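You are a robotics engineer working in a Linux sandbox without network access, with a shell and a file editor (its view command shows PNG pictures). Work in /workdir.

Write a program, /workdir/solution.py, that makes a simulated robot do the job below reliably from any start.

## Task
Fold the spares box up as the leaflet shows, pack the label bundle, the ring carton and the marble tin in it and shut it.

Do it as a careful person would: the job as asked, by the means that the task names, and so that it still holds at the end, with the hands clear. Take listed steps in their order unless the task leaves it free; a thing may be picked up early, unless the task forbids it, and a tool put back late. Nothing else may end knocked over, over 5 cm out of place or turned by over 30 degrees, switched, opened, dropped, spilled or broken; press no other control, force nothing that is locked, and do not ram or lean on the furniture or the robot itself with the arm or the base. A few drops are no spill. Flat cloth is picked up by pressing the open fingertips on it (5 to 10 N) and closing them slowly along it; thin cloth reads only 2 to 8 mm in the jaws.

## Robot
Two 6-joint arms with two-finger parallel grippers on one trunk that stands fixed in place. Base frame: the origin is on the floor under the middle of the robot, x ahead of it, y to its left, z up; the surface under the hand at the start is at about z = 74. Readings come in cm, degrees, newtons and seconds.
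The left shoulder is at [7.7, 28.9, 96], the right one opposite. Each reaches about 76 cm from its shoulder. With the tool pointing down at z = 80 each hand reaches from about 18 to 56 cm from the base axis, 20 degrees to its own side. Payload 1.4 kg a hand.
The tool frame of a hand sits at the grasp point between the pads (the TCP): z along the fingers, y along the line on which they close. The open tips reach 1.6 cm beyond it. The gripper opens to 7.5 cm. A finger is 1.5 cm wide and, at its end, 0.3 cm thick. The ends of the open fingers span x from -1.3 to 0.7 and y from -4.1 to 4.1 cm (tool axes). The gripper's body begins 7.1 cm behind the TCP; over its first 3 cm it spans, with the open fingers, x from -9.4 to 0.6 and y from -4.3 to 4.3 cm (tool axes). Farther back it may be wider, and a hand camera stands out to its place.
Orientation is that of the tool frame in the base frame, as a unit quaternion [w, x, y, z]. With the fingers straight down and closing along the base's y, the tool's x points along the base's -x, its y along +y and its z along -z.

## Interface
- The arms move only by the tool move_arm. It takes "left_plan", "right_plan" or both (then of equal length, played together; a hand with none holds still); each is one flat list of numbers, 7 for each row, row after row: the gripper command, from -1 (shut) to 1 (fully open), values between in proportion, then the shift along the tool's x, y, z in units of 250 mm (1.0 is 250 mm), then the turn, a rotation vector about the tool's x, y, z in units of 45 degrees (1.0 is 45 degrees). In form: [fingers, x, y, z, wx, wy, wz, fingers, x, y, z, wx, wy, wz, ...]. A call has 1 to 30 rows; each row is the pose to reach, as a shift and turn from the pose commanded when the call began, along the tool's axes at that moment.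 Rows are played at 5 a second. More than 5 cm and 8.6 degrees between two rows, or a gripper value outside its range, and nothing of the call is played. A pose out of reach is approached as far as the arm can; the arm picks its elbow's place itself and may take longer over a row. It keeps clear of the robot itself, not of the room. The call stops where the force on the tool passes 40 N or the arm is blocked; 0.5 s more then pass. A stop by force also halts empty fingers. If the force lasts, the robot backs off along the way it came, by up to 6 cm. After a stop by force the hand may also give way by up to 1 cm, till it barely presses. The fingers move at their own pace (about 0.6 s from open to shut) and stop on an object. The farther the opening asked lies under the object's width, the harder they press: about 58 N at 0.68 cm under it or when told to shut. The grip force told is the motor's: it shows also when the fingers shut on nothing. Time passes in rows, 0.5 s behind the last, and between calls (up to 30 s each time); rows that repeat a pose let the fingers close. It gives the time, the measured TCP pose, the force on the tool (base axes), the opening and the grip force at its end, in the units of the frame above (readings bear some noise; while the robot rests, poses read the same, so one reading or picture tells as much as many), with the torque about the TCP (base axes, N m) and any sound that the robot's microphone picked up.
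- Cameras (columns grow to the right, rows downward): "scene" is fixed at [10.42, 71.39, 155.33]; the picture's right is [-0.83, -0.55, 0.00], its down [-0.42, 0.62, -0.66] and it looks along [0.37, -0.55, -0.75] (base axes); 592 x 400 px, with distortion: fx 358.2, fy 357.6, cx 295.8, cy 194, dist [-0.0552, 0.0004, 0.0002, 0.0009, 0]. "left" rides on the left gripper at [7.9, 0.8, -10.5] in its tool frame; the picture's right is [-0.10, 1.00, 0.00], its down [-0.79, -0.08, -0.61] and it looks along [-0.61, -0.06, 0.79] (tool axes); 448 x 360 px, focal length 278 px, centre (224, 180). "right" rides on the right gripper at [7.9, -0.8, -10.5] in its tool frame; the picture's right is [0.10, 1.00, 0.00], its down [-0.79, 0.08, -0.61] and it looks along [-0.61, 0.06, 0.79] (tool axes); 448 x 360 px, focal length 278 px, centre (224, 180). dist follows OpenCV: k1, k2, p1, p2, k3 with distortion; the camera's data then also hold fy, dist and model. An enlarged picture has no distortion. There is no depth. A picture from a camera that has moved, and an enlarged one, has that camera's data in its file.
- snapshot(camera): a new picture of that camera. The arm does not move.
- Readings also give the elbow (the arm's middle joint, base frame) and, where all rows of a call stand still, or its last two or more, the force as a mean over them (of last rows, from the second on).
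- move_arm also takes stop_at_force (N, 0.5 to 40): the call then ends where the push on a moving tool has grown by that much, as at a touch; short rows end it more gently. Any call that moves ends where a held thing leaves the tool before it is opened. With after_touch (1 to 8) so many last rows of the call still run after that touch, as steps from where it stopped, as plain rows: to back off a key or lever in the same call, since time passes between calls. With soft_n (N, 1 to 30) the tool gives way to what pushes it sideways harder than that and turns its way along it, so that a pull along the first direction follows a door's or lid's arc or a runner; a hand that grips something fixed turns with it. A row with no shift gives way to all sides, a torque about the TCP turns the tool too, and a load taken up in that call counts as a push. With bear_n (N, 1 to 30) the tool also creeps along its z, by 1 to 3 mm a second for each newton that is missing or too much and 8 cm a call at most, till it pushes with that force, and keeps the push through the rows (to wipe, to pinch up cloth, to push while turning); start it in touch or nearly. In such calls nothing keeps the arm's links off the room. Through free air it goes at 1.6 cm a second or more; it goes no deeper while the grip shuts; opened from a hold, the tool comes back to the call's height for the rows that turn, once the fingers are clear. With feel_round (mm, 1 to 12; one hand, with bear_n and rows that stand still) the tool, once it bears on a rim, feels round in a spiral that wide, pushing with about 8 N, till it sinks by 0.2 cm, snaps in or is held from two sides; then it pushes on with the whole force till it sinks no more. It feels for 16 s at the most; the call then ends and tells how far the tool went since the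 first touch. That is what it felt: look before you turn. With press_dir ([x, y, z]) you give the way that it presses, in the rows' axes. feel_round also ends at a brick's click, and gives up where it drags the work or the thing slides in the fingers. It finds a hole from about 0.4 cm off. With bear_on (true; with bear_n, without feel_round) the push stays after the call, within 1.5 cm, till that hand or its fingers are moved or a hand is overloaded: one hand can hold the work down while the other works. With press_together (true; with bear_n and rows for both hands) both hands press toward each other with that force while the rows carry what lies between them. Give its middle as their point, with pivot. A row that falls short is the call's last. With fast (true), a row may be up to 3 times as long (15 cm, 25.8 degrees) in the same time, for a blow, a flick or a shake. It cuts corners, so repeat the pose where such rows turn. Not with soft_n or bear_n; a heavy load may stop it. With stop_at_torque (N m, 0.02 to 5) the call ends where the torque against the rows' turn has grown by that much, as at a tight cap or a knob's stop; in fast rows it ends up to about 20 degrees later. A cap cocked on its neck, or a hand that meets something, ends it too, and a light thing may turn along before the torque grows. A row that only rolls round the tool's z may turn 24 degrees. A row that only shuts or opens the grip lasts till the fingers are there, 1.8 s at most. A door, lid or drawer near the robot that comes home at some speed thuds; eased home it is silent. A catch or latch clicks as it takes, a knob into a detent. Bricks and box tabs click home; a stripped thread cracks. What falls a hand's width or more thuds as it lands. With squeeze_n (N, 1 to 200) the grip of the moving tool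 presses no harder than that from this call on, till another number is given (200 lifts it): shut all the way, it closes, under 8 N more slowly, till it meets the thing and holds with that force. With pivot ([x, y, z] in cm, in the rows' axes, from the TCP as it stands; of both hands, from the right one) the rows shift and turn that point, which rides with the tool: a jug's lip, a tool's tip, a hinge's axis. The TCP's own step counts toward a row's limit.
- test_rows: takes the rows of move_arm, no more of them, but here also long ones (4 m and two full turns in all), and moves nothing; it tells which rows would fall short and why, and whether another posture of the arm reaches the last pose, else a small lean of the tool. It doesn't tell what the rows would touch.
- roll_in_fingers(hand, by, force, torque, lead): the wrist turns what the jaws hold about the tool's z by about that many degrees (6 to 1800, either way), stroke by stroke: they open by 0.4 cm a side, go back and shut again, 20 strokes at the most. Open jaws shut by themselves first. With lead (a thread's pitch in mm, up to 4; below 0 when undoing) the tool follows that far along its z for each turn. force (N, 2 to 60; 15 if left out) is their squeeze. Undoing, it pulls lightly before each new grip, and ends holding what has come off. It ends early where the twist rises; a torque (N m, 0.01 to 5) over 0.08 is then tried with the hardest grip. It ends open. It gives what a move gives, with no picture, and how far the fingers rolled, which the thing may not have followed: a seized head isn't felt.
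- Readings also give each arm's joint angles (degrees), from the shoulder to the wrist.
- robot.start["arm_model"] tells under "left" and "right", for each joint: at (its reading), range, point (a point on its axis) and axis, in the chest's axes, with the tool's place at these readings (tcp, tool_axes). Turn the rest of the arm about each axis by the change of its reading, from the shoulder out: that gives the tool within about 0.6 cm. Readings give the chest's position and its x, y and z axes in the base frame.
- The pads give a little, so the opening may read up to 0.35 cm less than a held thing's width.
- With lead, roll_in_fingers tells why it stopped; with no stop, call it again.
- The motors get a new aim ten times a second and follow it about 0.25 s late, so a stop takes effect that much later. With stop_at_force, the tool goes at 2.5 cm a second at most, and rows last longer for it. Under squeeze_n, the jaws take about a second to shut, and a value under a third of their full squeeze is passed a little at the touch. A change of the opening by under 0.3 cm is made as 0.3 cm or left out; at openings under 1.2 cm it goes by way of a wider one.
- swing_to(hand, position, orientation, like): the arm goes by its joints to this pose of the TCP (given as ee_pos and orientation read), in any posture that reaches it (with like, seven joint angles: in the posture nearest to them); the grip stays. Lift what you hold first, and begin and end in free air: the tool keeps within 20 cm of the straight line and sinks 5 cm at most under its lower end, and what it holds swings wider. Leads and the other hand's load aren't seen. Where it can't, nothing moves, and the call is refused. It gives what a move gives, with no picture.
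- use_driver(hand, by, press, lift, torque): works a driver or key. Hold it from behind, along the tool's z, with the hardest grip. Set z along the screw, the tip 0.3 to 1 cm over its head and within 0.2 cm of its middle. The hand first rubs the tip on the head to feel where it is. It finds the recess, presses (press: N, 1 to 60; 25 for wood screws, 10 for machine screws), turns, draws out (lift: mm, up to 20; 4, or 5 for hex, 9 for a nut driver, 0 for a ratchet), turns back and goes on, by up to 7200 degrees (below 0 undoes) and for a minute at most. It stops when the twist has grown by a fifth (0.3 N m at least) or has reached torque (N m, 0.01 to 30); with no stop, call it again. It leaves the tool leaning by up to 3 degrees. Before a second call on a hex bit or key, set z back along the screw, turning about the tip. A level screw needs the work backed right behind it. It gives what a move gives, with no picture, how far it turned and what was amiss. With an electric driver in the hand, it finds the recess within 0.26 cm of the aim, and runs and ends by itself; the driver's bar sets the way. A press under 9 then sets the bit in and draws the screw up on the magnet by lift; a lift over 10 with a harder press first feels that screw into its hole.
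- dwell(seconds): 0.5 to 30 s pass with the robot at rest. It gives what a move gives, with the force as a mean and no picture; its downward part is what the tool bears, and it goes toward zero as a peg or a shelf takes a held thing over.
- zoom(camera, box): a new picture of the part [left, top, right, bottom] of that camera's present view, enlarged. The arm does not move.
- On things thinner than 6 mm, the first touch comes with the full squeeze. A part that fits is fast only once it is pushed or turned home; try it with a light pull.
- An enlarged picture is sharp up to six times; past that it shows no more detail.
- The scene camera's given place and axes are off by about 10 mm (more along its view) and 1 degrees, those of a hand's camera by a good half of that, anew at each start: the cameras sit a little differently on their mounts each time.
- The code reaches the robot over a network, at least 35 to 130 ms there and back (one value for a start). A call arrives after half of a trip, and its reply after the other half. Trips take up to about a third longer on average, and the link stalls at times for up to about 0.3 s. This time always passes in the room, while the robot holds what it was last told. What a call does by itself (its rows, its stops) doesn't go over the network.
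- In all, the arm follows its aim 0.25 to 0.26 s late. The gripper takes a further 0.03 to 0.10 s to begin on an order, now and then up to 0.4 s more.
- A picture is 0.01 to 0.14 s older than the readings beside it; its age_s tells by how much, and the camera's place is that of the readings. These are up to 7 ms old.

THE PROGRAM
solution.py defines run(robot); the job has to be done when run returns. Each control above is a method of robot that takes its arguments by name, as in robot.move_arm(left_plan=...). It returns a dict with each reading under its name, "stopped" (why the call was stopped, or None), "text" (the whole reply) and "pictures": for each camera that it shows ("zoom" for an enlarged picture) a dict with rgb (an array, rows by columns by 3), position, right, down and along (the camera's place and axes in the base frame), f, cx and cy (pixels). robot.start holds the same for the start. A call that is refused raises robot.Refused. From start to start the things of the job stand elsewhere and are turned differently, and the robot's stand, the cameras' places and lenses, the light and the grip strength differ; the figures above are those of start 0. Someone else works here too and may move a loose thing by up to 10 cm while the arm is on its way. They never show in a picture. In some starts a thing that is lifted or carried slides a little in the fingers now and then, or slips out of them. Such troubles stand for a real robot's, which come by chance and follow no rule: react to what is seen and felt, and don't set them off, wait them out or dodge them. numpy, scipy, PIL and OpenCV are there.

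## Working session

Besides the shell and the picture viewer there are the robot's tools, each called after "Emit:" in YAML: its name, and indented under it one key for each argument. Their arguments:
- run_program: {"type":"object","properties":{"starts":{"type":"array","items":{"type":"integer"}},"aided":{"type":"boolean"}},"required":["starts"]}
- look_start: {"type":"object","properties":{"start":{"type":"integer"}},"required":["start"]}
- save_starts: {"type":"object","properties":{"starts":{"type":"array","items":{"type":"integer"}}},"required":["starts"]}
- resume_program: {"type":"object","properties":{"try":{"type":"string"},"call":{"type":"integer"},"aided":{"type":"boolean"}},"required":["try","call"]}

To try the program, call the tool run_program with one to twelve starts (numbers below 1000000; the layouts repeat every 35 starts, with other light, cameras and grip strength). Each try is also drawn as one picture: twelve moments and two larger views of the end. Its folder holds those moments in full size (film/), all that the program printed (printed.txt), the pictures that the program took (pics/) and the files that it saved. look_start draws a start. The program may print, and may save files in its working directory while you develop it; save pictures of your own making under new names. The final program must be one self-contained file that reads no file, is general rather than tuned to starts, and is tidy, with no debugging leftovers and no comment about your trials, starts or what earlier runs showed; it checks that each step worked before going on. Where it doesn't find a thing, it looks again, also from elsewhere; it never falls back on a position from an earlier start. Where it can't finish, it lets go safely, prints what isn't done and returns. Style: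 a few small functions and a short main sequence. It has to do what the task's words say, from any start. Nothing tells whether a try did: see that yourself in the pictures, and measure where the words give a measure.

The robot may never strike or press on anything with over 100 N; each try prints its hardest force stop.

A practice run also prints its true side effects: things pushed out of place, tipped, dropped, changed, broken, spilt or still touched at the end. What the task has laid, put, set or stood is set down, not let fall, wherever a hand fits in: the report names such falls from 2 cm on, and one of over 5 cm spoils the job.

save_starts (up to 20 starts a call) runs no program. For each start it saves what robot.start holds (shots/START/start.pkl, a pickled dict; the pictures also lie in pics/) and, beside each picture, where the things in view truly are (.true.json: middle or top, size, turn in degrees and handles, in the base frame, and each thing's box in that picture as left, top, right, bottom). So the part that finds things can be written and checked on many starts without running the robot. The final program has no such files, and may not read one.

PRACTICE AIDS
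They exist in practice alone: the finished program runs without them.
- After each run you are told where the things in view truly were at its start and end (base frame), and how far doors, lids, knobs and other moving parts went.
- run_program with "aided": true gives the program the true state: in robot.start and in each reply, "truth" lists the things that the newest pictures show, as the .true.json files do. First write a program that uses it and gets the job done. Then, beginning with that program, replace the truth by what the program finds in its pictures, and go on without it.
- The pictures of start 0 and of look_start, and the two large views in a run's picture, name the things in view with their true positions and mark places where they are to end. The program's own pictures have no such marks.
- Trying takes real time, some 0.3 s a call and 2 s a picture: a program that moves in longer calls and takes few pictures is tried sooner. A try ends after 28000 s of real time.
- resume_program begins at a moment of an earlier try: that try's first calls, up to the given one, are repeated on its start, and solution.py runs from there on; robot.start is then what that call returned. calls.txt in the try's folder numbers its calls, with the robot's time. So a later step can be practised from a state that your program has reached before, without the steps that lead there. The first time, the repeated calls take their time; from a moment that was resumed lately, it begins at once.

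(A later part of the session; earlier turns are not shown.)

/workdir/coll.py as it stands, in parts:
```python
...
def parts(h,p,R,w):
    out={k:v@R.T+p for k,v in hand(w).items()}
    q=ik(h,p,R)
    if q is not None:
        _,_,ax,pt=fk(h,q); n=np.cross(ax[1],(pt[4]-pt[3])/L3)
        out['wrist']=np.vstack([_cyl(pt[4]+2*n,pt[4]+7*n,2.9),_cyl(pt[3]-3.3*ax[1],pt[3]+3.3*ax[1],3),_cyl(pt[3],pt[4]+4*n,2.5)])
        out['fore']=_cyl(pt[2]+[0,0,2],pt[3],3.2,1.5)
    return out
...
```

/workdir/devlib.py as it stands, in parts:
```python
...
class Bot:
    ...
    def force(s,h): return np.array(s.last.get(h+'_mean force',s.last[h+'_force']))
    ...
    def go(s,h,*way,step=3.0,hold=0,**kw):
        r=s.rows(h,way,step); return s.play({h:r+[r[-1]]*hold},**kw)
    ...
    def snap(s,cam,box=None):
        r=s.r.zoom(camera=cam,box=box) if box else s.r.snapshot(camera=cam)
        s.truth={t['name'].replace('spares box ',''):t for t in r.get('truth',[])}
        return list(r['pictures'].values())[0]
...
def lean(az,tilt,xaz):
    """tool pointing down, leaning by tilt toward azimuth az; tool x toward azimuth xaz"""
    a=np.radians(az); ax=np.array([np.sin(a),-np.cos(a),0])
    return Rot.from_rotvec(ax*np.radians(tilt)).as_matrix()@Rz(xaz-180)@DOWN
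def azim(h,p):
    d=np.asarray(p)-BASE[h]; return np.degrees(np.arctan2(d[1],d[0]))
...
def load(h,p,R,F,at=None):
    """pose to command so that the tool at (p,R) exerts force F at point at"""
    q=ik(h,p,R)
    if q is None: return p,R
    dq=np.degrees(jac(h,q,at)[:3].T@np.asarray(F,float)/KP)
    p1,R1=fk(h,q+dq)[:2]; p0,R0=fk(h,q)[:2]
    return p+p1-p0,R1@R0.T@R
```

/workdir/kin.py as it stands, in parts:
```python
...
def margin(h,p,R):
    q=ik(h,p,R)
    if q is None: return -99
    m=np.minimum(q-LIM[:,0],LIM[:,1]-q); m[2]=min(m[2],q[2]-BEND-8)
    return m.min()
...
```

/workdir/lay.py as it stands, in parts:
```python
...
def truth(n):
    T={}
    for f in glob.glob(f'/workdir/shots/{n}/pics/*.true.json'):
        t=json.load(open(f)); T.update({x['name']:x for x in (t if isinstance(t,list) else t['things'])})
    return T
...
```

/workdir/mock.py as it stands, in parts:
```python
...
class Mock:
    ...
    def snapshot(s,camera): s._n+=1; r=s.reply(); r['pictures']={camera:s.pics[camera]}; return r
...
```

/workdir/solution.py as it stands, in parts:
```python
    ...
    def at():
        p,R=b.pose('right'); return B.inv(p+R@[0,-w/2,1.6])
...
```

```bash
cd /workdir; cat mont.py; python3 mont.py 5 250 $(for i in $(seq 0 19); do echo shots/$i/pics/000_left.png; done); cat runs/028_start13/calls.txt | tail -3; ls -la --time-style=full-iso runs/028_start13 | head -20
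```

```text
import sys, cv2, numpy as np, glob, os
# usage: mont.py cols height files...
cols=int(sys.argv[1]); H=int(sys.argv[2]); fs=sys.argv[3:]
ims=[]
for f in fs:
    i=cv2.imread(f); i=cv2.resize(i,(int(i.shape[1]*H/i.shape[0]),H),interpolation=cv2.INTER_AREA if i.shape[0]>H else cv2.INTER_CUBIC)
    cv2.putText(i,os.path.basename(f)[:-4],(3,14),0,0.5,(0,255,0),1); ims.append(i)
W=max(i.shape[1] for i in ims)
ims=[np.pad(i,((0,0),(0,W-i.shape[1]),(0,0))) for i in ims]
while len(ims)%cols: ims.append(np.zeros_like(ims[0]))
cv2.imwrite('/workdir/my/a.png',np.vstack([np.hstack(ims[k:k+cols]) for k in range(0,len(ims),cols)]))
126 173.2 s move_arm
127 174.7 s move_arm
128 175.9 s move_arm
total 1556
drwxr-xr-x  4 agent agent    4096 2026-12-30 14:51:08.250289621 +0000 .
drwxr-xr-x 31 agent agent    4096 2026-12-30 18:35:02.302780625 +0000 ..
-rw-r--r--  1 agent agent    2501 1970-01-01 00:00:00.000000000 +0000 calls.txt
drwxr-xr-x  2 agent agent    4096 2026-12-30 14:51:08.234289621 +0000 film
-rw-r--r--  1 agent agent 1306191 1970-01-01 00:00:00.000000000 +0000 film.png
-rw-r--r--  1 agent agent    1363 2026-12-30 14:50:49.325725967 +0000 log.txt
drwxr-xr-x  2 agent agent    4096 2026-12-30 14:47:21.161104114 +0000 pics
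-rw-r--r--  1 agent agent       0 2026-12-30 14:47:16.159339532 +0000 printed.txt
-rw-r--r--  1 agent agent  256375 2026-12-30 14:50:49.325725967 +0000 rec.pkl
-rw-r--r--  1 agent agent    1709 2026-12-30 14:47:15.875789269 +0000 solution.py
```

View /workdir/my/a.png

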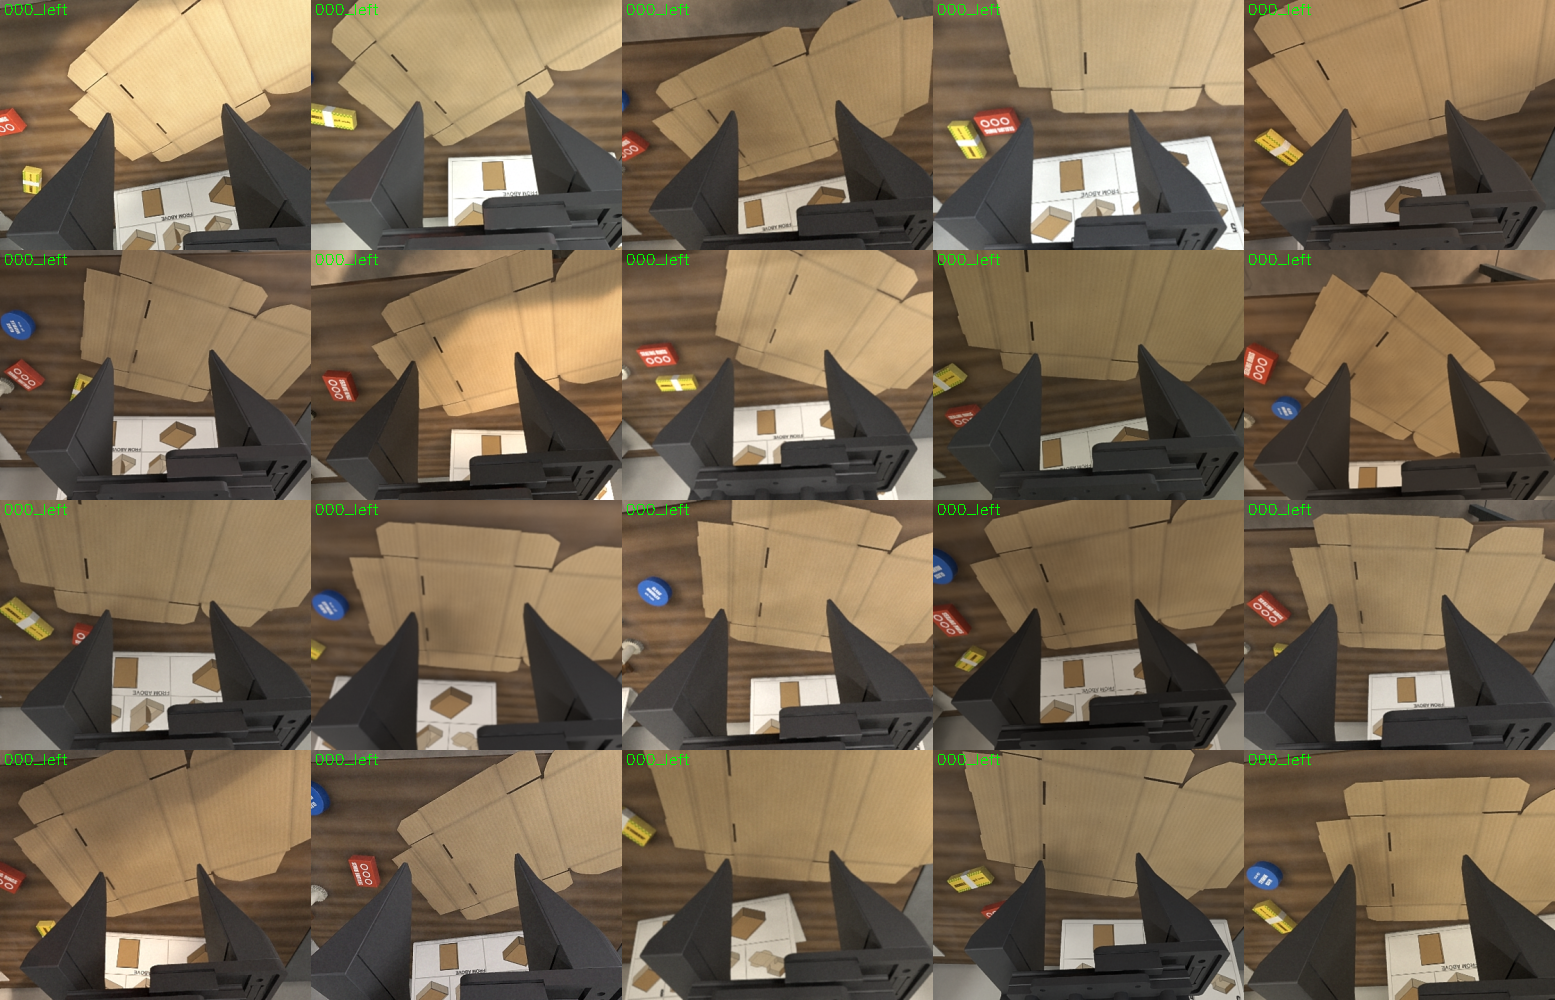

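```bash
cd /workdir; cat rect2.py; python3 -c "
import pickle
s=pickle.load(open('shots/13/start.pkl','rb'))
for k,v in s.items():
    if k=='pictures':
        for c,p in v.items(): print(c,{a:(b if a!='rgb' else b.shape) for a,b in p.items()})
    elif k not in('text','arm_model'): print(k,v)
from lay import truth
for n in range(20):
    t=truth(n); t={x['name']:x for x in (t.values() if isinstance(t,dict) else t)}
    s=pickle.load(open(f'shots/{n}/start.pkl','rb'))
    print(n,[t[k]['size'] for k in ('spares box','label bundle','ring carton','marble tin') if k in t], t['spares box']['foot_top_z'],s['chest position'],s['pictures']['left']['f'],s['arm_model']['left']['joints'][0]['point'] if 'joints' in s['arm_model']['left'] else '')
"
```

```text
import pickle,sys,numpy as np,cv2
def proj(pic,X):
    Y=(X-pic['position'])@np.array([pic['right'],pic['down'],pic['along']]).T
    x,y=Y[...,0]/Y[...,2],Y[...,1]/Y[...,2]
    if 'dist' in pic:
        k1,k2,p1,p2,k3=pic['dist']; r=x*x+y*y; f=1+r*(k1+r*(k2+r*k3)); x,y=x*f+2*p1*x*y+p2*(r+2*x*x),y*f+p1*(r+2*y*y)+2*p2*x*y
    return np.stack([pic['f']*x+pic['cx'],pic.get('fy',pic['f'])*y+pic['cy']],-1)
ims=[]
for n in map(int,sys.argv[1:]):
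    pic=pickle.load(open(f'shots/{n}/start.pkl','rb'))['pictures']['scene']; s=3.5
    v,u=np.mgrid[0:int(75*s),0:int(125*s)]
    m=proj(pic,np.stack([85-v/s,65-u/s,0*u+74.],-1)).astype(np.float32)
    im=cv2.remap(pic['rgb'][...,::-1].copy(),m[...,0],m[...,1],cv2.INTER_LINEAR)
    for x in range(20,81,10): cv2.line(im,(0,int((85-x)*s)),(500,int((85-x)*s)),(0,255,0) if x==50 else (120,120,120))
    for y in range(-50,61,10): cv2.line(im,(int((65-y)*s),0),(int((65-y)*s),8 if y else 300),(0,255,255))
    cv2.putText(im,str(n),(3,25),0,.8,(0,0,255),2); ims.append(im)
cv2.imwrite('my/a.png',np.vstack([np.hstack(ims[i:i+4]) for i in range(0,len(ims),4)]))
stopped None
t 0.0
left_ee_pos [26.83, 5.4, 95.06]
left_orientation [0.003, 0.004, 1.0, 0.001]
left_force [-0.4, 0.6, 0.2]
left_moment [0.02, -0.02, 0.0]
left_gripper_width 7.5
left_grasp_force 0.2
left_joint angles [44.5, 17.7, 0.0, 90.7, 71.4, 90.4, 43.9]
left_elbow [13.2, 23.02, 121.21]
right_ee_pos [29.42, -26.28, 100.67]
right_orientation [0.0, -0.003, 1.0, 0.005]
right_force [0.2, -0.8, 0.8]
right_moment [0.04, -0.01, 0.0]
right_gripper_width 7.5
right_grasp_force 0.0
right_joint angles [7.3, 2.0, 0.0, 96.5, 81.4, 89.4, 7.0]
right_elbow [8.9, -29.59, 122.39]
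chest position [0.01, 0.01, 96.0]
chest axes [[1.0, 0.0, 0.0], [0.0, 1.0, 0.0], [0.0, 0.0, 1.0]]
scene {'position': array([  6.36,   2.89, 179.05]), 'right': array([-0.2012, -0.9796,  0.    ]), 'down': array([-0.9276,  0.1905, -0.3214]), 'along': array([ 0.3148, -0.0647, -0.9469]), 'f': 503.0, 'cx': 295.8, 'cy': 194.0, 'fy': 502.2, 'dist': array([-0.0552,  0.0004,  0.0002,  0.0009,  0.    ]), 'model': 'radial', 'age_s': 0.088, 'rgb': (400, 592, 3)}
right {'position': array([ 21.47, -27.19, 111.11]), 'right': array([-0.1005,  0.9948,  0.0115]), 'down': array([0.7866, 0.0724, 0.6132]), 'along': array([ 0.6093,  0.0707, -0.7898]), 'f': 278.4, 'cx': 224.0, 'cy': 180.0, 'age_s': 0.023, 'rgb': (360, 448, 3)}
left {'position': array([ 18.82,   6.27, 105.49]), 'right': array([0.108 , 0.9941, 0.0033]), 'down': array([ 0.7816, -0.087 ,  0.6176]), 'along': array([ 0.6143, -0.0641, -0.7865]), 'f': 278.4, 'cx': 224.0, 'cy': 180.0, 'age_s': 0.024, 'rgb': (360, 448, 3)}
0 [[20.3, 15.8, 0.3], [9.2, 3.7, 1.8], [7.0, 4.6, 2.1], [5.5, 5.5, 2.1]] [74.0, 74.3] [-0.0, 0.02, 96.0] 278.4 
1 [[20.3, 15.8, 0.3], [9.2, 3.7, 1.8], [7.0, 4.6, 2.1], [5.5, 5.5, 2.1]] [74.0, 74.3] [0.01, 0.01, 95.98] 278.4 
2 [[20.3, 15.8, 0.3], [9.2, 3.7, 1.8], [7.0, 4.6, 2.1], [5.5, 5.5, 2.1]] [74.0, 74.3] [0.0, 0.01, 95.99] 278.4 
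3 [[20.3, 15.8, 0.3], [9.2, 3.7, 1.8], [7.0, 4.6, 2.1], [5.5, 5.5, 2.1]] [74.0, 74.3] [0.01, 0.01, 95.98] 278.4 
4 [[20.3, 15.8, 0.3], [9.2, 3.7, 1.8], [7.0, 4.6, 2.1], [5.5, 5.5, 2.1]] [74.0, 74.3] [0.0, -0.0, 96.0] 278.4 
5 [[20.3, 15.8, 0.3], [9.2, 3.7, 1.8], [7.0, 4.6, 2.1], [5.5, 5.5, 2.1]] [74.0, 74.3] [-0.0, 0.0, 95.99] 278.4 
6 [[20.3, 15.8, 0.3], [9.2, 3.7, 1.8], [7.0, 4.6, 2.1], [5.5, 5.5, 2.1]] [74.0, 74.3] [-0.0, 0.01, 95.99] 278.4 
7 [[20.3, 15.8, 0.3], [9.2, 3.7, 1.8], [7.0, 4.6, 2.1], [5.5, 5.5, 2.1]] [74.0, 74.3] [0.01, 0.0, 96.01] 278.4 
8 [[20.3, 15.8, 0.3], [9.2, 3.7, 1.8], [7.0, 4.6, 2.1], [5.5, 5.5, 2.1]] [74.0, 74.3] [0.01, -0.01, 96.0] 278.4 
9 [[20.3, 15.8, 0.3], [9.2, 3.7, 1.8], [7.0, 4.6, 2.1], [5.5, 5.5, 2.1]] [74.0, 74.3] [-0.01, 0.01, 96.0] 278.4 
10 [[20.3, 15.8, 0.3], [9.2, 3.7, 1.8], [7.0, 4.6, 2.1], [5.5, 5.5, 2.1]] [74.0, 74.3] [0.01, 0.0, 96.0] 278.4 
11 [[20.3, 15.8, 0.3], [9.2, 3.7, 1.8], [7.0, 4.6, 2.1], [5.5, 5.5, 2.1]] [74.0, 74.3] [0.01, -0.0, 96.0] 278.4 
12 [[20.3, 15.8, 0.3], [9.2, 3.7, 1.8], [7.0, 4.6, 2.1], [5.5, 5.5, 2.1]] [74.0, 74.3] [-0.0, 0.0, 96.0] 278.4 
13 [[20.3, 15.8, 0.3], [9.2, 3.7, 1.8], [7.0, 4.6, 2.1], [5.5, 5.5, 2.1]] [74.0, 74.3] [0.01, 0.01, 96.0] 278.4 
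14 [[20.3, 15.8, 0.3], [9.2, 3.7, 1.8], [7.0, 4.6, 2.1], [5.5, 5.5, 2.1]] [74.0, 74.3] [-0.01, -0.01, 95.99] 278.4 
15 [[20.3, 15.8, 0.3], [9.2, 3.7, 1.8], [7.0, 4.6, 2.1], [5.5, 5.5, 2.1]] [74.0, 74.3] [0.0, -0.01, 95.99] 278.4 
16 [[20.3, 15.8, 0.3], [9.2, 3.7, 1.8], [7.0, 4.6, 2.1], [5.5, 5.5, 2.1]] [74.0, 74.3] [0.0, 0.0, 96.0] 278.4 
17 [[20.3, 15.8, 0.3], [9.2, 3.7, 1.8], [7.0, 4.6, 2.1], [5.5, 5.5, 2.1]] [74.0, 74.3] [-0.01, 0.01, 96.0] 278.4 
18 [[20.3, 15.8, 0.3], [9.2, 3.7, 1.8], [7.0, 4.6, 2.1], [5.5, 5.5, 2.1]] [74.0, 74.3] [0.01, -0.01, 96.0] 278.4 
19 [[20.3, 15.8, 0.3], [9.2, 3.7, 1.8], [7.0, 4.6, 2.1], [5.5, 5.5, 2.1]] [74.0, 74.3] [0.01, 0.0, 95.99] 278.4 
```

```bash
cd /workdir; cat > vis.py <<'EOF'
import numpy as np, cv2
from scipy.spatial.transform import Rotation as Rot
TABLE=74.0; CARD=0.27
def turn(axis,deg): return Rot.from_rotvec(np.asarray(axis,float)*np.radians(deg)).as_matrix()
def Rz(d): return turn((0,0,1),d)
class Frame:
    def __init__(s,R,t): s.R=np.asarray(R,float); s.t=np.asarray(t,float)
    def __call__(s,*p): return np.asarray(p[0] if len(p)==1 else p,float)@s.R.T+s.t
    def __matmul__(s,o): return Frame(s.R@o.R,s(o.t))
    @property
    def inv(s): return Frame(s.R.T,-s.R.T@s.t)
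    @property
    def yaw(s): return np.degrees(np.arctan2(s.R[1,0]-s.R[0,1],s.R[0,0]+s.R[1,1]))
def flat(x,y,yaw): return Frame(Rz(yaw),(x,y,TABLE))
def camera(pic): return Frame(np.column_stack([pic['right'],pic['down'],pic['along']]),pic['position'])
def pixels(pic,Y):
    x,y=Y[...,0]/np.maximum(Y[...,2],.1),Y[...,1]/np.maximum(Y[...,2],.1)
    if 'dist' in pic:
        k1,k2,p1,p2,k3=pic['dist']; r=np.minimum(x*x+y*y,2); f=1+r*(k1+r*(k2+r*k3)); x,y=x*f+2*p1*x*y+p2*(r+2*x*x),y*f+p1*(r+2*y*y)+2*p2*x*y
    return np.stack([pic['f']*x+pic['cx'],pic.get('fy',pic['f'])*y+pic['cy']],-1)
def sample(img,uv,border=cv2.BORDER_REPLICATE):
    uv=uv.astype(np.float32); return cv2.remap(img,uv[...,0],uv[...,1],cv2.INTER_LINEAR,borderMode=border)
HALF=[(0,-19.1),(3.9,-19.1),(4.1,-19.4),(7.1,-19.4),(7.3,-19.1),(9.7,-19.1),(9.7,-13.92),None,(10.4,-13.45),(14.3,-13.45),(15.3,-11.5),(15.3,-7.6),None,(15.45,-7.5),(15.45,7.5),None,(15.3,7.6),(15.3,11.5),(14.3,13.45),(10.4,13.45),None,(13.75,18),(13.75,27.8),(9.7,27.8),None,(8,32.35),(0,32.35)]
def outline(step=0.5):
    P=[];N=[]
    for a,b in zip(HALF,HALF[1:]):
        if a and b:
            a,b=np.array(a),np.array(b); L=np.linalg.norm(b-a); n=max(1,round(L/step)); t=(b-a)/L
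            for k in range(n):
                for s in (1,-1):
                    p=a+(b-a)*(k+.5)/n; P.append((s*p[0],p[1],CARD)); N.append((s*t[1],-t[0],0))
    return np.array(P),np.array(N)
def light(pic,blur=0.8):
    return np.log(cv2.GaussianBlur(pic['rgb'].astype(np.float32)@np.float32([.5,.5,0]),(0,0),blur)+8)
def warm(pic):
    c=cv2.GaussianBlur(pic['rgb'].astype(np.float32),(0,0),1)+4
    return (c[...,0]-c[...,2])/(c[...,0]+c[...,2])
def search_blank(pic):
    s=1.5; X,Y=np.meshgrid(np.arange(-10,100,1/s),np.arange(-45,75,1/s),indexing='ij')
    uv=pixels(pic,camera(pic).inv(np.stack([X,Y,0*X+TABLE],-1)))
    g=cv2.GaussianBlur(sample(light(pic),uv),(0,0),.8); ok=sample((warm(pic)>.12).astype(np.float32),uv,cv2.BORDER_CONSTANT)
    G=np.stack(np.gradient(g),-1); G*=(ok/(np.linalg.norm(G,axis=-1)+.06))[...,None]
    P,N=outline(); best=(-1e9,); r=int(38*s)
    for yaw in range(-180,180,3):
        T=np.zeros((2*r+1,2*r+1,2),np.float32); ij=np.round(P@Rz(yaw).T*s)[:,:2].astype(int)+r
        np.add.at(T,(ij[:,0],ij[:,1]),-(N@Rz(yaw).T)[:,:2])
        S=sum(cv2.filter2D(G[...,k].astype(np.float32),-1,T[...,k],borderType=cv2.BORDER_CONSTANT) for k in (0,1))/len(P)
        i=np.unravel_index(S.argmax(),S.shape)
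        if S[i]>best[0]: best=(S[i],X[i],Y[i],yaw)
    return best
def fit(pic,cam,sig=(1.5,4),reach=(14,8,5,3,3),coarse=0,dbg=None):
    """cam: camera pose in the box frame -> refined pose, number of inliers, rms"""
    g=light(pic); ok=cv2.erode((warm(pic)>.1).astype(np.float32),np.ones((3,3))); P0,N=outline(); H,W=g.shape
    away=((P0-cam.t)*N).sum(1)<0; P0=P0-np.outer(away,[0,0,CARD])
    def pose(x): return Frame(Rot.from_rotvec(np.radians(x[3:])).as_matrix()@cam.R,cam.t+x[:3])
    def proj(x,P=P0): return pixels(pic,pose(x).inv(P))
    T=np.cross([0,0,1],N); x=np.zeros(6); w0=1/np.repeat(sig,3)
    def normals(x):
        u=proj(x); t=proj(x,P0+.1*T)-u; t/=np.linalg.norm(t,axis=1,keepdims=True)+1e-9; n=np.c_[t[:,1],-t[:,0]]
        return u,n*np.sign(((proj(x,P0+.1*N)-u)*n).sum(1))[:,None]
    if coarse:
        G=np.dstack(np.gradient(cv2.GaussianBlur(g,(0,0),3))[::-1]); G=(G*(ok/(np.linalg.norm(G,axis=-1)+.02))[...,None]).astype(np.float32)
        a=np.arange(-coarse,coarse+.1,1.); best=(-1e9,)
        for dz in np.arange(-6,6.1,2):
            xs=np.array([[0,0,0,*(cam.R@[i,j,dz])] for i in a for j in a])
            Y=np.einsum('kji,nj->kni',Rot.from_rotvec(np.radians(xs[:,3:])).as_matrix(),P0[::2]-cam.t)@cam.R
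            n=normals(np.r_[0,0,0,cam.R@[0,0,dz]])[1][::2]
            S=-(sample(G,pixels(pic,Y),cv2.BORDER_CONSTANT)*n).sum((1,2))
            if S.max()>best[0]: best=(S.max(),xs[S.argmax()])
        x=best[1]
    for r in reach:
        u,n=normals(x); k=np.arange(-r-2,r+2.1,.5); line=u[:,None]+k[:,None]*n[:,None]
        v=sample(g,line); o=sample(ok,line,cv2.BORDER_CONSTANT); d=v[:,:-4]-v[:,4:]
        d=np.where((o[:,:-4]>.9)&(o[:,4:]>.9),d,0); k=k[2:-2]
        i=(d*(1-.5*(k/(r+1))**2))[:,1:-1].argmax(1)+1; j=np.arange(len(i)); a,b,c=d[j,i-1],d[j,i],d[j,i+1]
        off=k[i]+.25*np.clip((a-c)/np.minimum(a-2*b+c,-1e-6),-2,2); good=(b>.07)&(a>0)&(c>0)&(pose(x).inv(P0)[:,2]>3)
        tgt=((u*n).sum(1)+off)[good]; ng=n[good]; Pg=P0[good]
        for _ in range(4):
            res=lambda x:(proj(x,Pg)*ng).sum(1)-tgt
            e=res(x); J=np.array([(res(x+1e-3*v)-e)/1e-3 for v in np.eye(6)]).T; w=1/(1+(e/(r/3))**2)**2/4
            A=(J.T*w)@J+np.diag(w0**2); x=x-np.linalg.solve(A,(J.T*w)@e+w0**2*x)
    e=res(x); inl=abs(e)<1.5
    if dbg is not None:
        im=cv2.resize(pic['rgb'][...,::-1],None,fx=2,fy=2)
        for p in proj(x): cv2.circle(im,tuple(np.clip(p*2+.5,-99,9999).astype(int)),1,(0,0,255),-1)
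        for p in proj(x,Pg)[inl]: cv2.circle(im,tuple((p*2+.5).astype(int)),2,(0,255,0),-1)
        cv2.imwrite(dbg,im)
    return pose(x),inl.sum(),np.sqrt((e[inl]**2).mean()),np.sqrt(np.diag(np.linalg.inv(A)))
EOF
cat > t1.py <<'EOF'
from vis import *; import pickle,time
from lay import truth
np.set_printoptions(precision=1,suppress=True,linewidth=200)
acc=0;cnt=0; s=12; v,u=np.mgrid[0:36*s,0:58*s]; G=np.stack([18-v/s,u/s-22,0*u+CARD],-1)
for n in range(20):
    t=truth(n); t={x['name']:x for x in (t.values() if isinstance(t,dict) else t)}['spares box']
    P=pickle.load(open(f'shots/{n}/start.pkl','rb'))['pictures']; T=flat(*t['centre'][:2],t['yaw']); t0=time.time()
    b=search_blank(P['scene']); B=flat(*b[1:])
    c,k,r,sd=fit(P['scene'],B.inv@camera(P['scene']),sig=(2,1),reach=(6,4,3,3)); B=camera(P['scene'])@c.inv
    pic=P['left']; c,k2,r2,sd=fit(pic,flat(*B.t[:2],B.yaw).inv@camera(pic),coarse=9,sig=(2,5),dbg=f'tmp/f{n:02d}.png'); C=T@c; C0=camera(pic)
    print(n,'%.2f'%b[0],k,B.t-T.t,'%.1f'%(B.yaw-T.yaw),'|',k2,'%.2f'%r2,C.t-C0.t,np.degrees(Rot.from_matrix(C.R@C0.R.T).as_rotvec()),sd,'%.1fs'%(time.time()-t0))
    uv=pixels(pic,c.inv(G)); ok=sample((warm(pic)>.1).astype(np.float32),uv,cv2.BORDER_CONSTANT); im=sample(light(pic,.3),uv); im-=np.median(im[(ok>.9)&(abs(G[...,0])<9)&(abs(G[...,1])<15)])
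    acc=acc+im*ok; cnt=cnt+ok
im=np.clip(220+200*acc/np.maximum(cnt,.01),0,255).astype(np.uint8); im=cv2.cvtColor(cv2.resize(im,None,fx=2,fy=2,interpolation=cv2.INTER_CUBIC),cv2.COLOR_GRAY2BGR)
for p in outline()[0]: cv2.circle(im,(int((p[1]+22)*2*s+.5),int((18-p[0])*2*s+.5)),1,(0,0,255),-1)
cv2.imwrite('my/a.png',im)
EOF
python3 t1.py
```

```text
0 0.57 223 [-1.   0.8 -1.4] 0.3 | 152 0.46 [ 0.2 -0.6 -1.4] [ 1.6 -0.5 -1.5] [0.4 0.5 0.3 0.5 0.6 0.4] 0.7s
1 0.47 177 [-2.1 -0.3 -0. ] -0.8 | 134 0.44 [ 0.5  0.8 -0.4] [ 0.9 -0.4  3.4] [0.6 0.6 0.2 0.6 0.7 0.4] 0.7s
2 0.65 229 [1.  0.6 0.1] 1.5 | 187 0.36 [-0.4 -1.2 -0.1] [ 1.3 -0.4  2.7] [0.1 0.2 0.1 0.2 0.2 0.2] 0.7s
3 0.28 82 [5.7 9.2 1.2] 180.8 | 40 0.55 [17.7 23.1 -0.1] [   1.6    6.  -178. ] [1.8 1.3 1.6 1.3 2.1 1.1] 0.7s
4 0.66 236 [ 1.5  0.6 -0.9] -0.7 | 139 0.46 [-0.7  1.1  0.2] [ 0.7 -1.1 -2. ] [0.6 0.7 0.3 0.6 0.9 0.5] 0.7s
5 0.60 223 [ 0.2  2.  -1.3] -0.6 | 191 0.27 [-0.4 -0.8  0.3] [ 0.3 -0.2  4.9] [0.2 0.2 0.2 0.2 0.3 0.2] 0.7s
6 0.53 206 [0.5 1.5 1.2] -0.1 | 162 0.50 [-1.2 -0.  -0.8] [-0.3 -2.6  0.9] [0.1 0.2 0.2 0.3 0.3 0.2] 0.6s
7 0.52 187 [-2.5  0.6  0.7] -0.1 | 146 0.36 [-1.3 -0.3  0.6] [-0.  -2.1 -0.1] [0.3 0.2 0.2 0.3 0.4 0.2] 0.7s
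8 0.66 252 [-1.3 -0.6  0.2] -0.2 | 102 0.37 [0.7 0.8 0.7] [ 0.6  0.3 -5.3] [0.7 0.7 0.4 0.7 1.2 0.6] 0.7s
9 0.53 180 [-1.2 -1.3 -0.4] -0.6 | 178 0.33 [-0.   0.1  0.2] [-0.4  2.5  3.3] [0.2 0.2 0.2 0.3 0.3 0.2] 0.6s
10 0.68 227 [-0.1  0.1 -0.1] -0.0 | 101 0.43 [ 0.  -0.9 -0. ] [ 0.3 -1.3  3.1] [0.8 0.6 0.3 0.5 1.2 0.5] 0.7s
11 0.65 235 [ 1.9 -0.1 -0.1] -0.5 | 180 0.33 [ 0.2 -0.2 -0.9] [-3.   0.4  3.2] [0.1 0.2 0.1 0.2 0.2 0.2] 0.7s
12 0.60 244 [ 0.3 -0.2 -1. ] 0.3 | 148 0.32 [-0.1  0.2 -0.2] [-0.5  0.1 -0.3] [0.2 0.3 0.1 0.3 0.3 0.2] 0.6s
13 0.57 211 [ 1.   1.4 -1.3] 0.0 | 154 0.50 [-1.7 -0.2 -0.7] [-0.5 -6.7 -2.3] [0.2 0.3 0.2 0.3 0.3 0.3] 0.7s
14 0.63 243 [ 0.4 -0.6  2.3] -0.1 | 191 0.30 [ 0.4  0.1 -0.8] [-0.3 -0.5  4.5] [0.2 0.2 0.1 0.2 0.3 0.2] 0.7s
15 0.57 243 [-0.5 -0.1  1.2] -0.3 | 116 0.49 [-1.   1.4 -0.1] [-1.1  1.1  2.1] [0.5 0.5 0.2 0.4 0.6 0.4] 0.7s
16 0.65 220 [-1.2  1.   1.2] -0.5 | 173 0.47 [-0.   0.5 -1. ] [-1.8  1.4  4.2] [0.2 0.3 0.2 0.3 0.3 0.2] 0.6s
17 0.57 201 [ 0.5  1.4 -0.3] 0.8 | 116 0.45 [-1.8  0.4  0.5] [-2.1 -1.6  1.8] [0.6 1.  0.5 0.9 1.  0.7] 0.7s
18 0.64 228 [0.8 1.7 0.3] 1.3 | 129 0.30 [-1.4 -0.5  0.7] [-2.1 -1.9  3.7] [0.2 0.2 0.1 0.3 0.3 0.2] 0.7s
19 0.54 252 [ 0.6 -0.4  2.8] 0.6 | 162 0.42 [ 0.  -0.3 -1.2] [ 0.2 -0.1  0.5] [0.1 0.3 0.1 0.4 0.2 0.2] 0.6s
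```

View /workdir/my/a.png

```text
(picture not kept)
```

```bash
cd /workdir; python3 - <<'EOF'
s=open('vis.py').read()
a=s.index('HALF=['); b=s.index('def outline')
s=s[:a]+"""HALF=[(0,-19.1),(3.9,-19.1),None,(4.1,-19.4),(7.1,-19.4),None,(7.3,-19.1),(9.7,-19.1),(9.93,-13.92),None,(10.4,-13.45),(14.3,-13.45),(15.3,-11.5),(15.3,-7.6),None,(15.45,-7.5),(15.45,7.5),None,(15.3,7.6),(15.3,11.5),(14.3,13.45),(10.4,13.45),None,(10,13.8),(11.3,14.6),(12.8,16.3),(14.15,18.6),(14.15,25.4),(10,27.1),None,(9.3,28),(8.3,32.35),(0,32.35)]
"""+s[b:]
open('vis.py','w').write(s)
EOF
sed -i 's/for n in range(20):/for n in [k for k in range(20) if k!=3]:/' t1.py; python3 t1.py | cut -c1-120 | tail -8
```

```text
12 0.65 315 [ 0.3 -0.3 -1.1] 0.5 | 173 0.33 [-0.1  0.3 -0.3] [-0.5  0.1 -0.5] [0.2 0.2 0.1 0.3 0.3 0.2] 0.7s
13 0.60 271 [ 1.   1.4 -1.3] 0.1 | 176 0.49 [-1.5 -0.3 -0.5] [-0.2 -6.4 -2.6] [0.1 0.2 0.2 0.2 0.3 0.2] 0.7s
14 0.66 299 [ 0.4 -0.6  2.3] -0.2 | 245 0.40 [ 0.4  0.1 -0.8] [-0.3 -0.6  4.4] [0.1 0.2 0.1 0.2 0.2 0.1] 0.7s
15 0.57 293 [-0.4 -0.2  1. ] -0.1 | 188 0.40 [-1.4  0.7  0.4] [-0.1  1.   2.2] [0.2 0.2 0.1 0.2 0.3 0.2] 0.7s
16 0.68 268 [-1.3  1.1  1.3] -0.5 | 187 0.43 [ 0.1  0.2 -0.8] [-1.3  1.6  4.2] [0.2 0.3 0.2 0.3 0.3 0.2] 0.7s
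17 0.56 223 [ 0.5  1.5 -0.4] 0.9 | 116 0.38 [-0.2  0.1  0.1] [-2.2 -0.2  0.9] [0.7 1.2 0.5 1.1 1.2 0.8] 0.7s
18 0.68 298 [0.9 1.7 0.2] 1.5 | 159 0.36 [-1.6 -0.4  0.7] [-2.2 -2.1  3.6] [0.2 0.2 0.1 0.2 0.3 0.1] 0.7s
19 0.55 317 [ 0.6 -0.4  2.7] 0.6 | 177 0.41 [ 0.  -0.3 -1.2] [ 0.2 -0.2  0.4] [0.1 0.2 0.1 0.3 0.2 0.2] 0.7s
```

View /workdir/my/a.png

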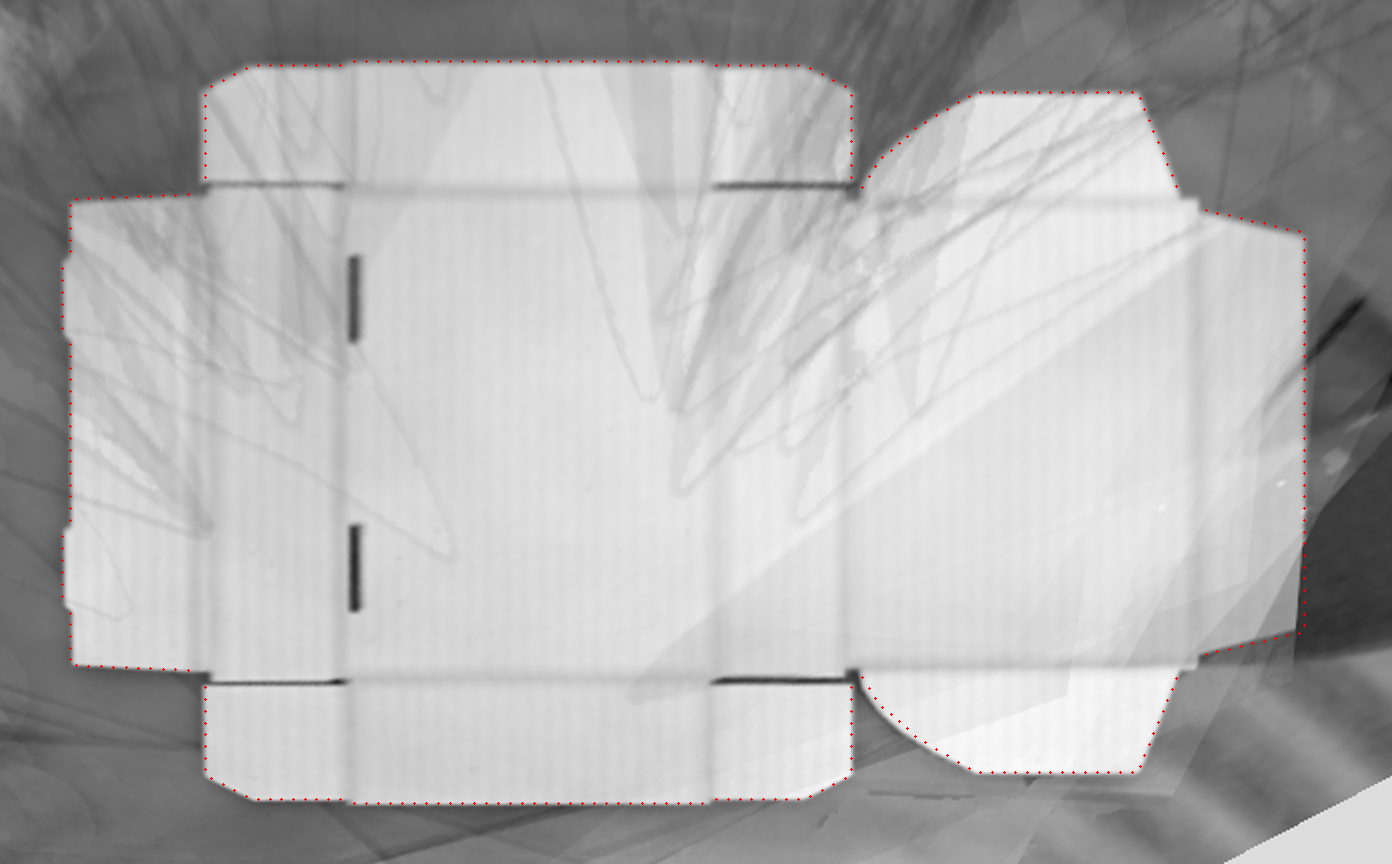

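```bash
cd /workdir; cat > solution.py <<'EOF'
import sys; sys.path.insert(0,'/workdir')
from devlib import *
import vis, coll
def run(robot):
    b=Bot(robot); rng=np.random.default_rng(1)
    t={x['name']:x for x in robot.start['truth']}['spares box']; B=vis.flat(*t['centre'][:2],t['yaw'])
    out=[]; P0,_=vis.outline(); park={'left':np.array([28,48,98.]),'right':np.array([28,-40,98.])}
    pic0=robot.start['pictures']
    mount={h:vis.Frame(*b.pose(h)[::-1]).inv@vis.camera(pic0[h]) for h in park}
    for h,o in (('left','right'),('right','left')):
        b.go(o,(park[o],lean(0,0,azim(o,park[o])+180)))
        k=0; roll=0; 
        while k<22:
            p=np.array([rng.uniform(26,52),rng.uniform(-8,34) if h=='left' else rng.uniform(-15,20),rng.uniform(80,90)])
            az=azim(h,p); r=rng.choice([-90,-50,0,50,90])+rng.uniform(-10,10); R=lean(az+rng.uniform(-90,90),rng.uniform(0,30),az+180+r)
            if abs(r-roll)>120 or margin(h,p,R)<8: continue
            rows=b.rows(h,[(p,R,1)])
            if min(margin(h,x[0],x[1]) for x in rows)<4 or min(np.vstack([v for n,v in coll.parts(h,x[0],x[1],7.5).items() if n!='fore'])[:,0].min() for x in rows[1::2]+rows[-1:])<16.5: continue
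            u=vis.pixels(pic0[h],(vis.Frame(R,p)@mount[h]).inv(B(P0)))
            if ((u[:,0]>0)&(u[:,0]<448)&(u[:,1]>0)&(u[:,1]<200)).sum()<110: continue
            b.go(h,(p,R,1),hold=1); roll=r; k+=1
            res=robot.snapshot(camera=h); out.append(dict(h=h,pic=res['pictures'][h],pose=b.pose(h),cmd=b.cmd[h],q=b.last[h+'_joint angles'],F=b.force(h)))
            if k==3: out.append(dict(h=h,zoom=b.snap(h,[90,100,358,190]),pose=b.pose(h)))
        pickle.dump(dict(B=(t['centre'],t['yaw']),out=out,start={k:v for k,v in robot.start.items() if k!='truth'}),open('cal.pkl','wb'))
EOF
python3 mock.py 17
```

```text
start 17 calls 92
```

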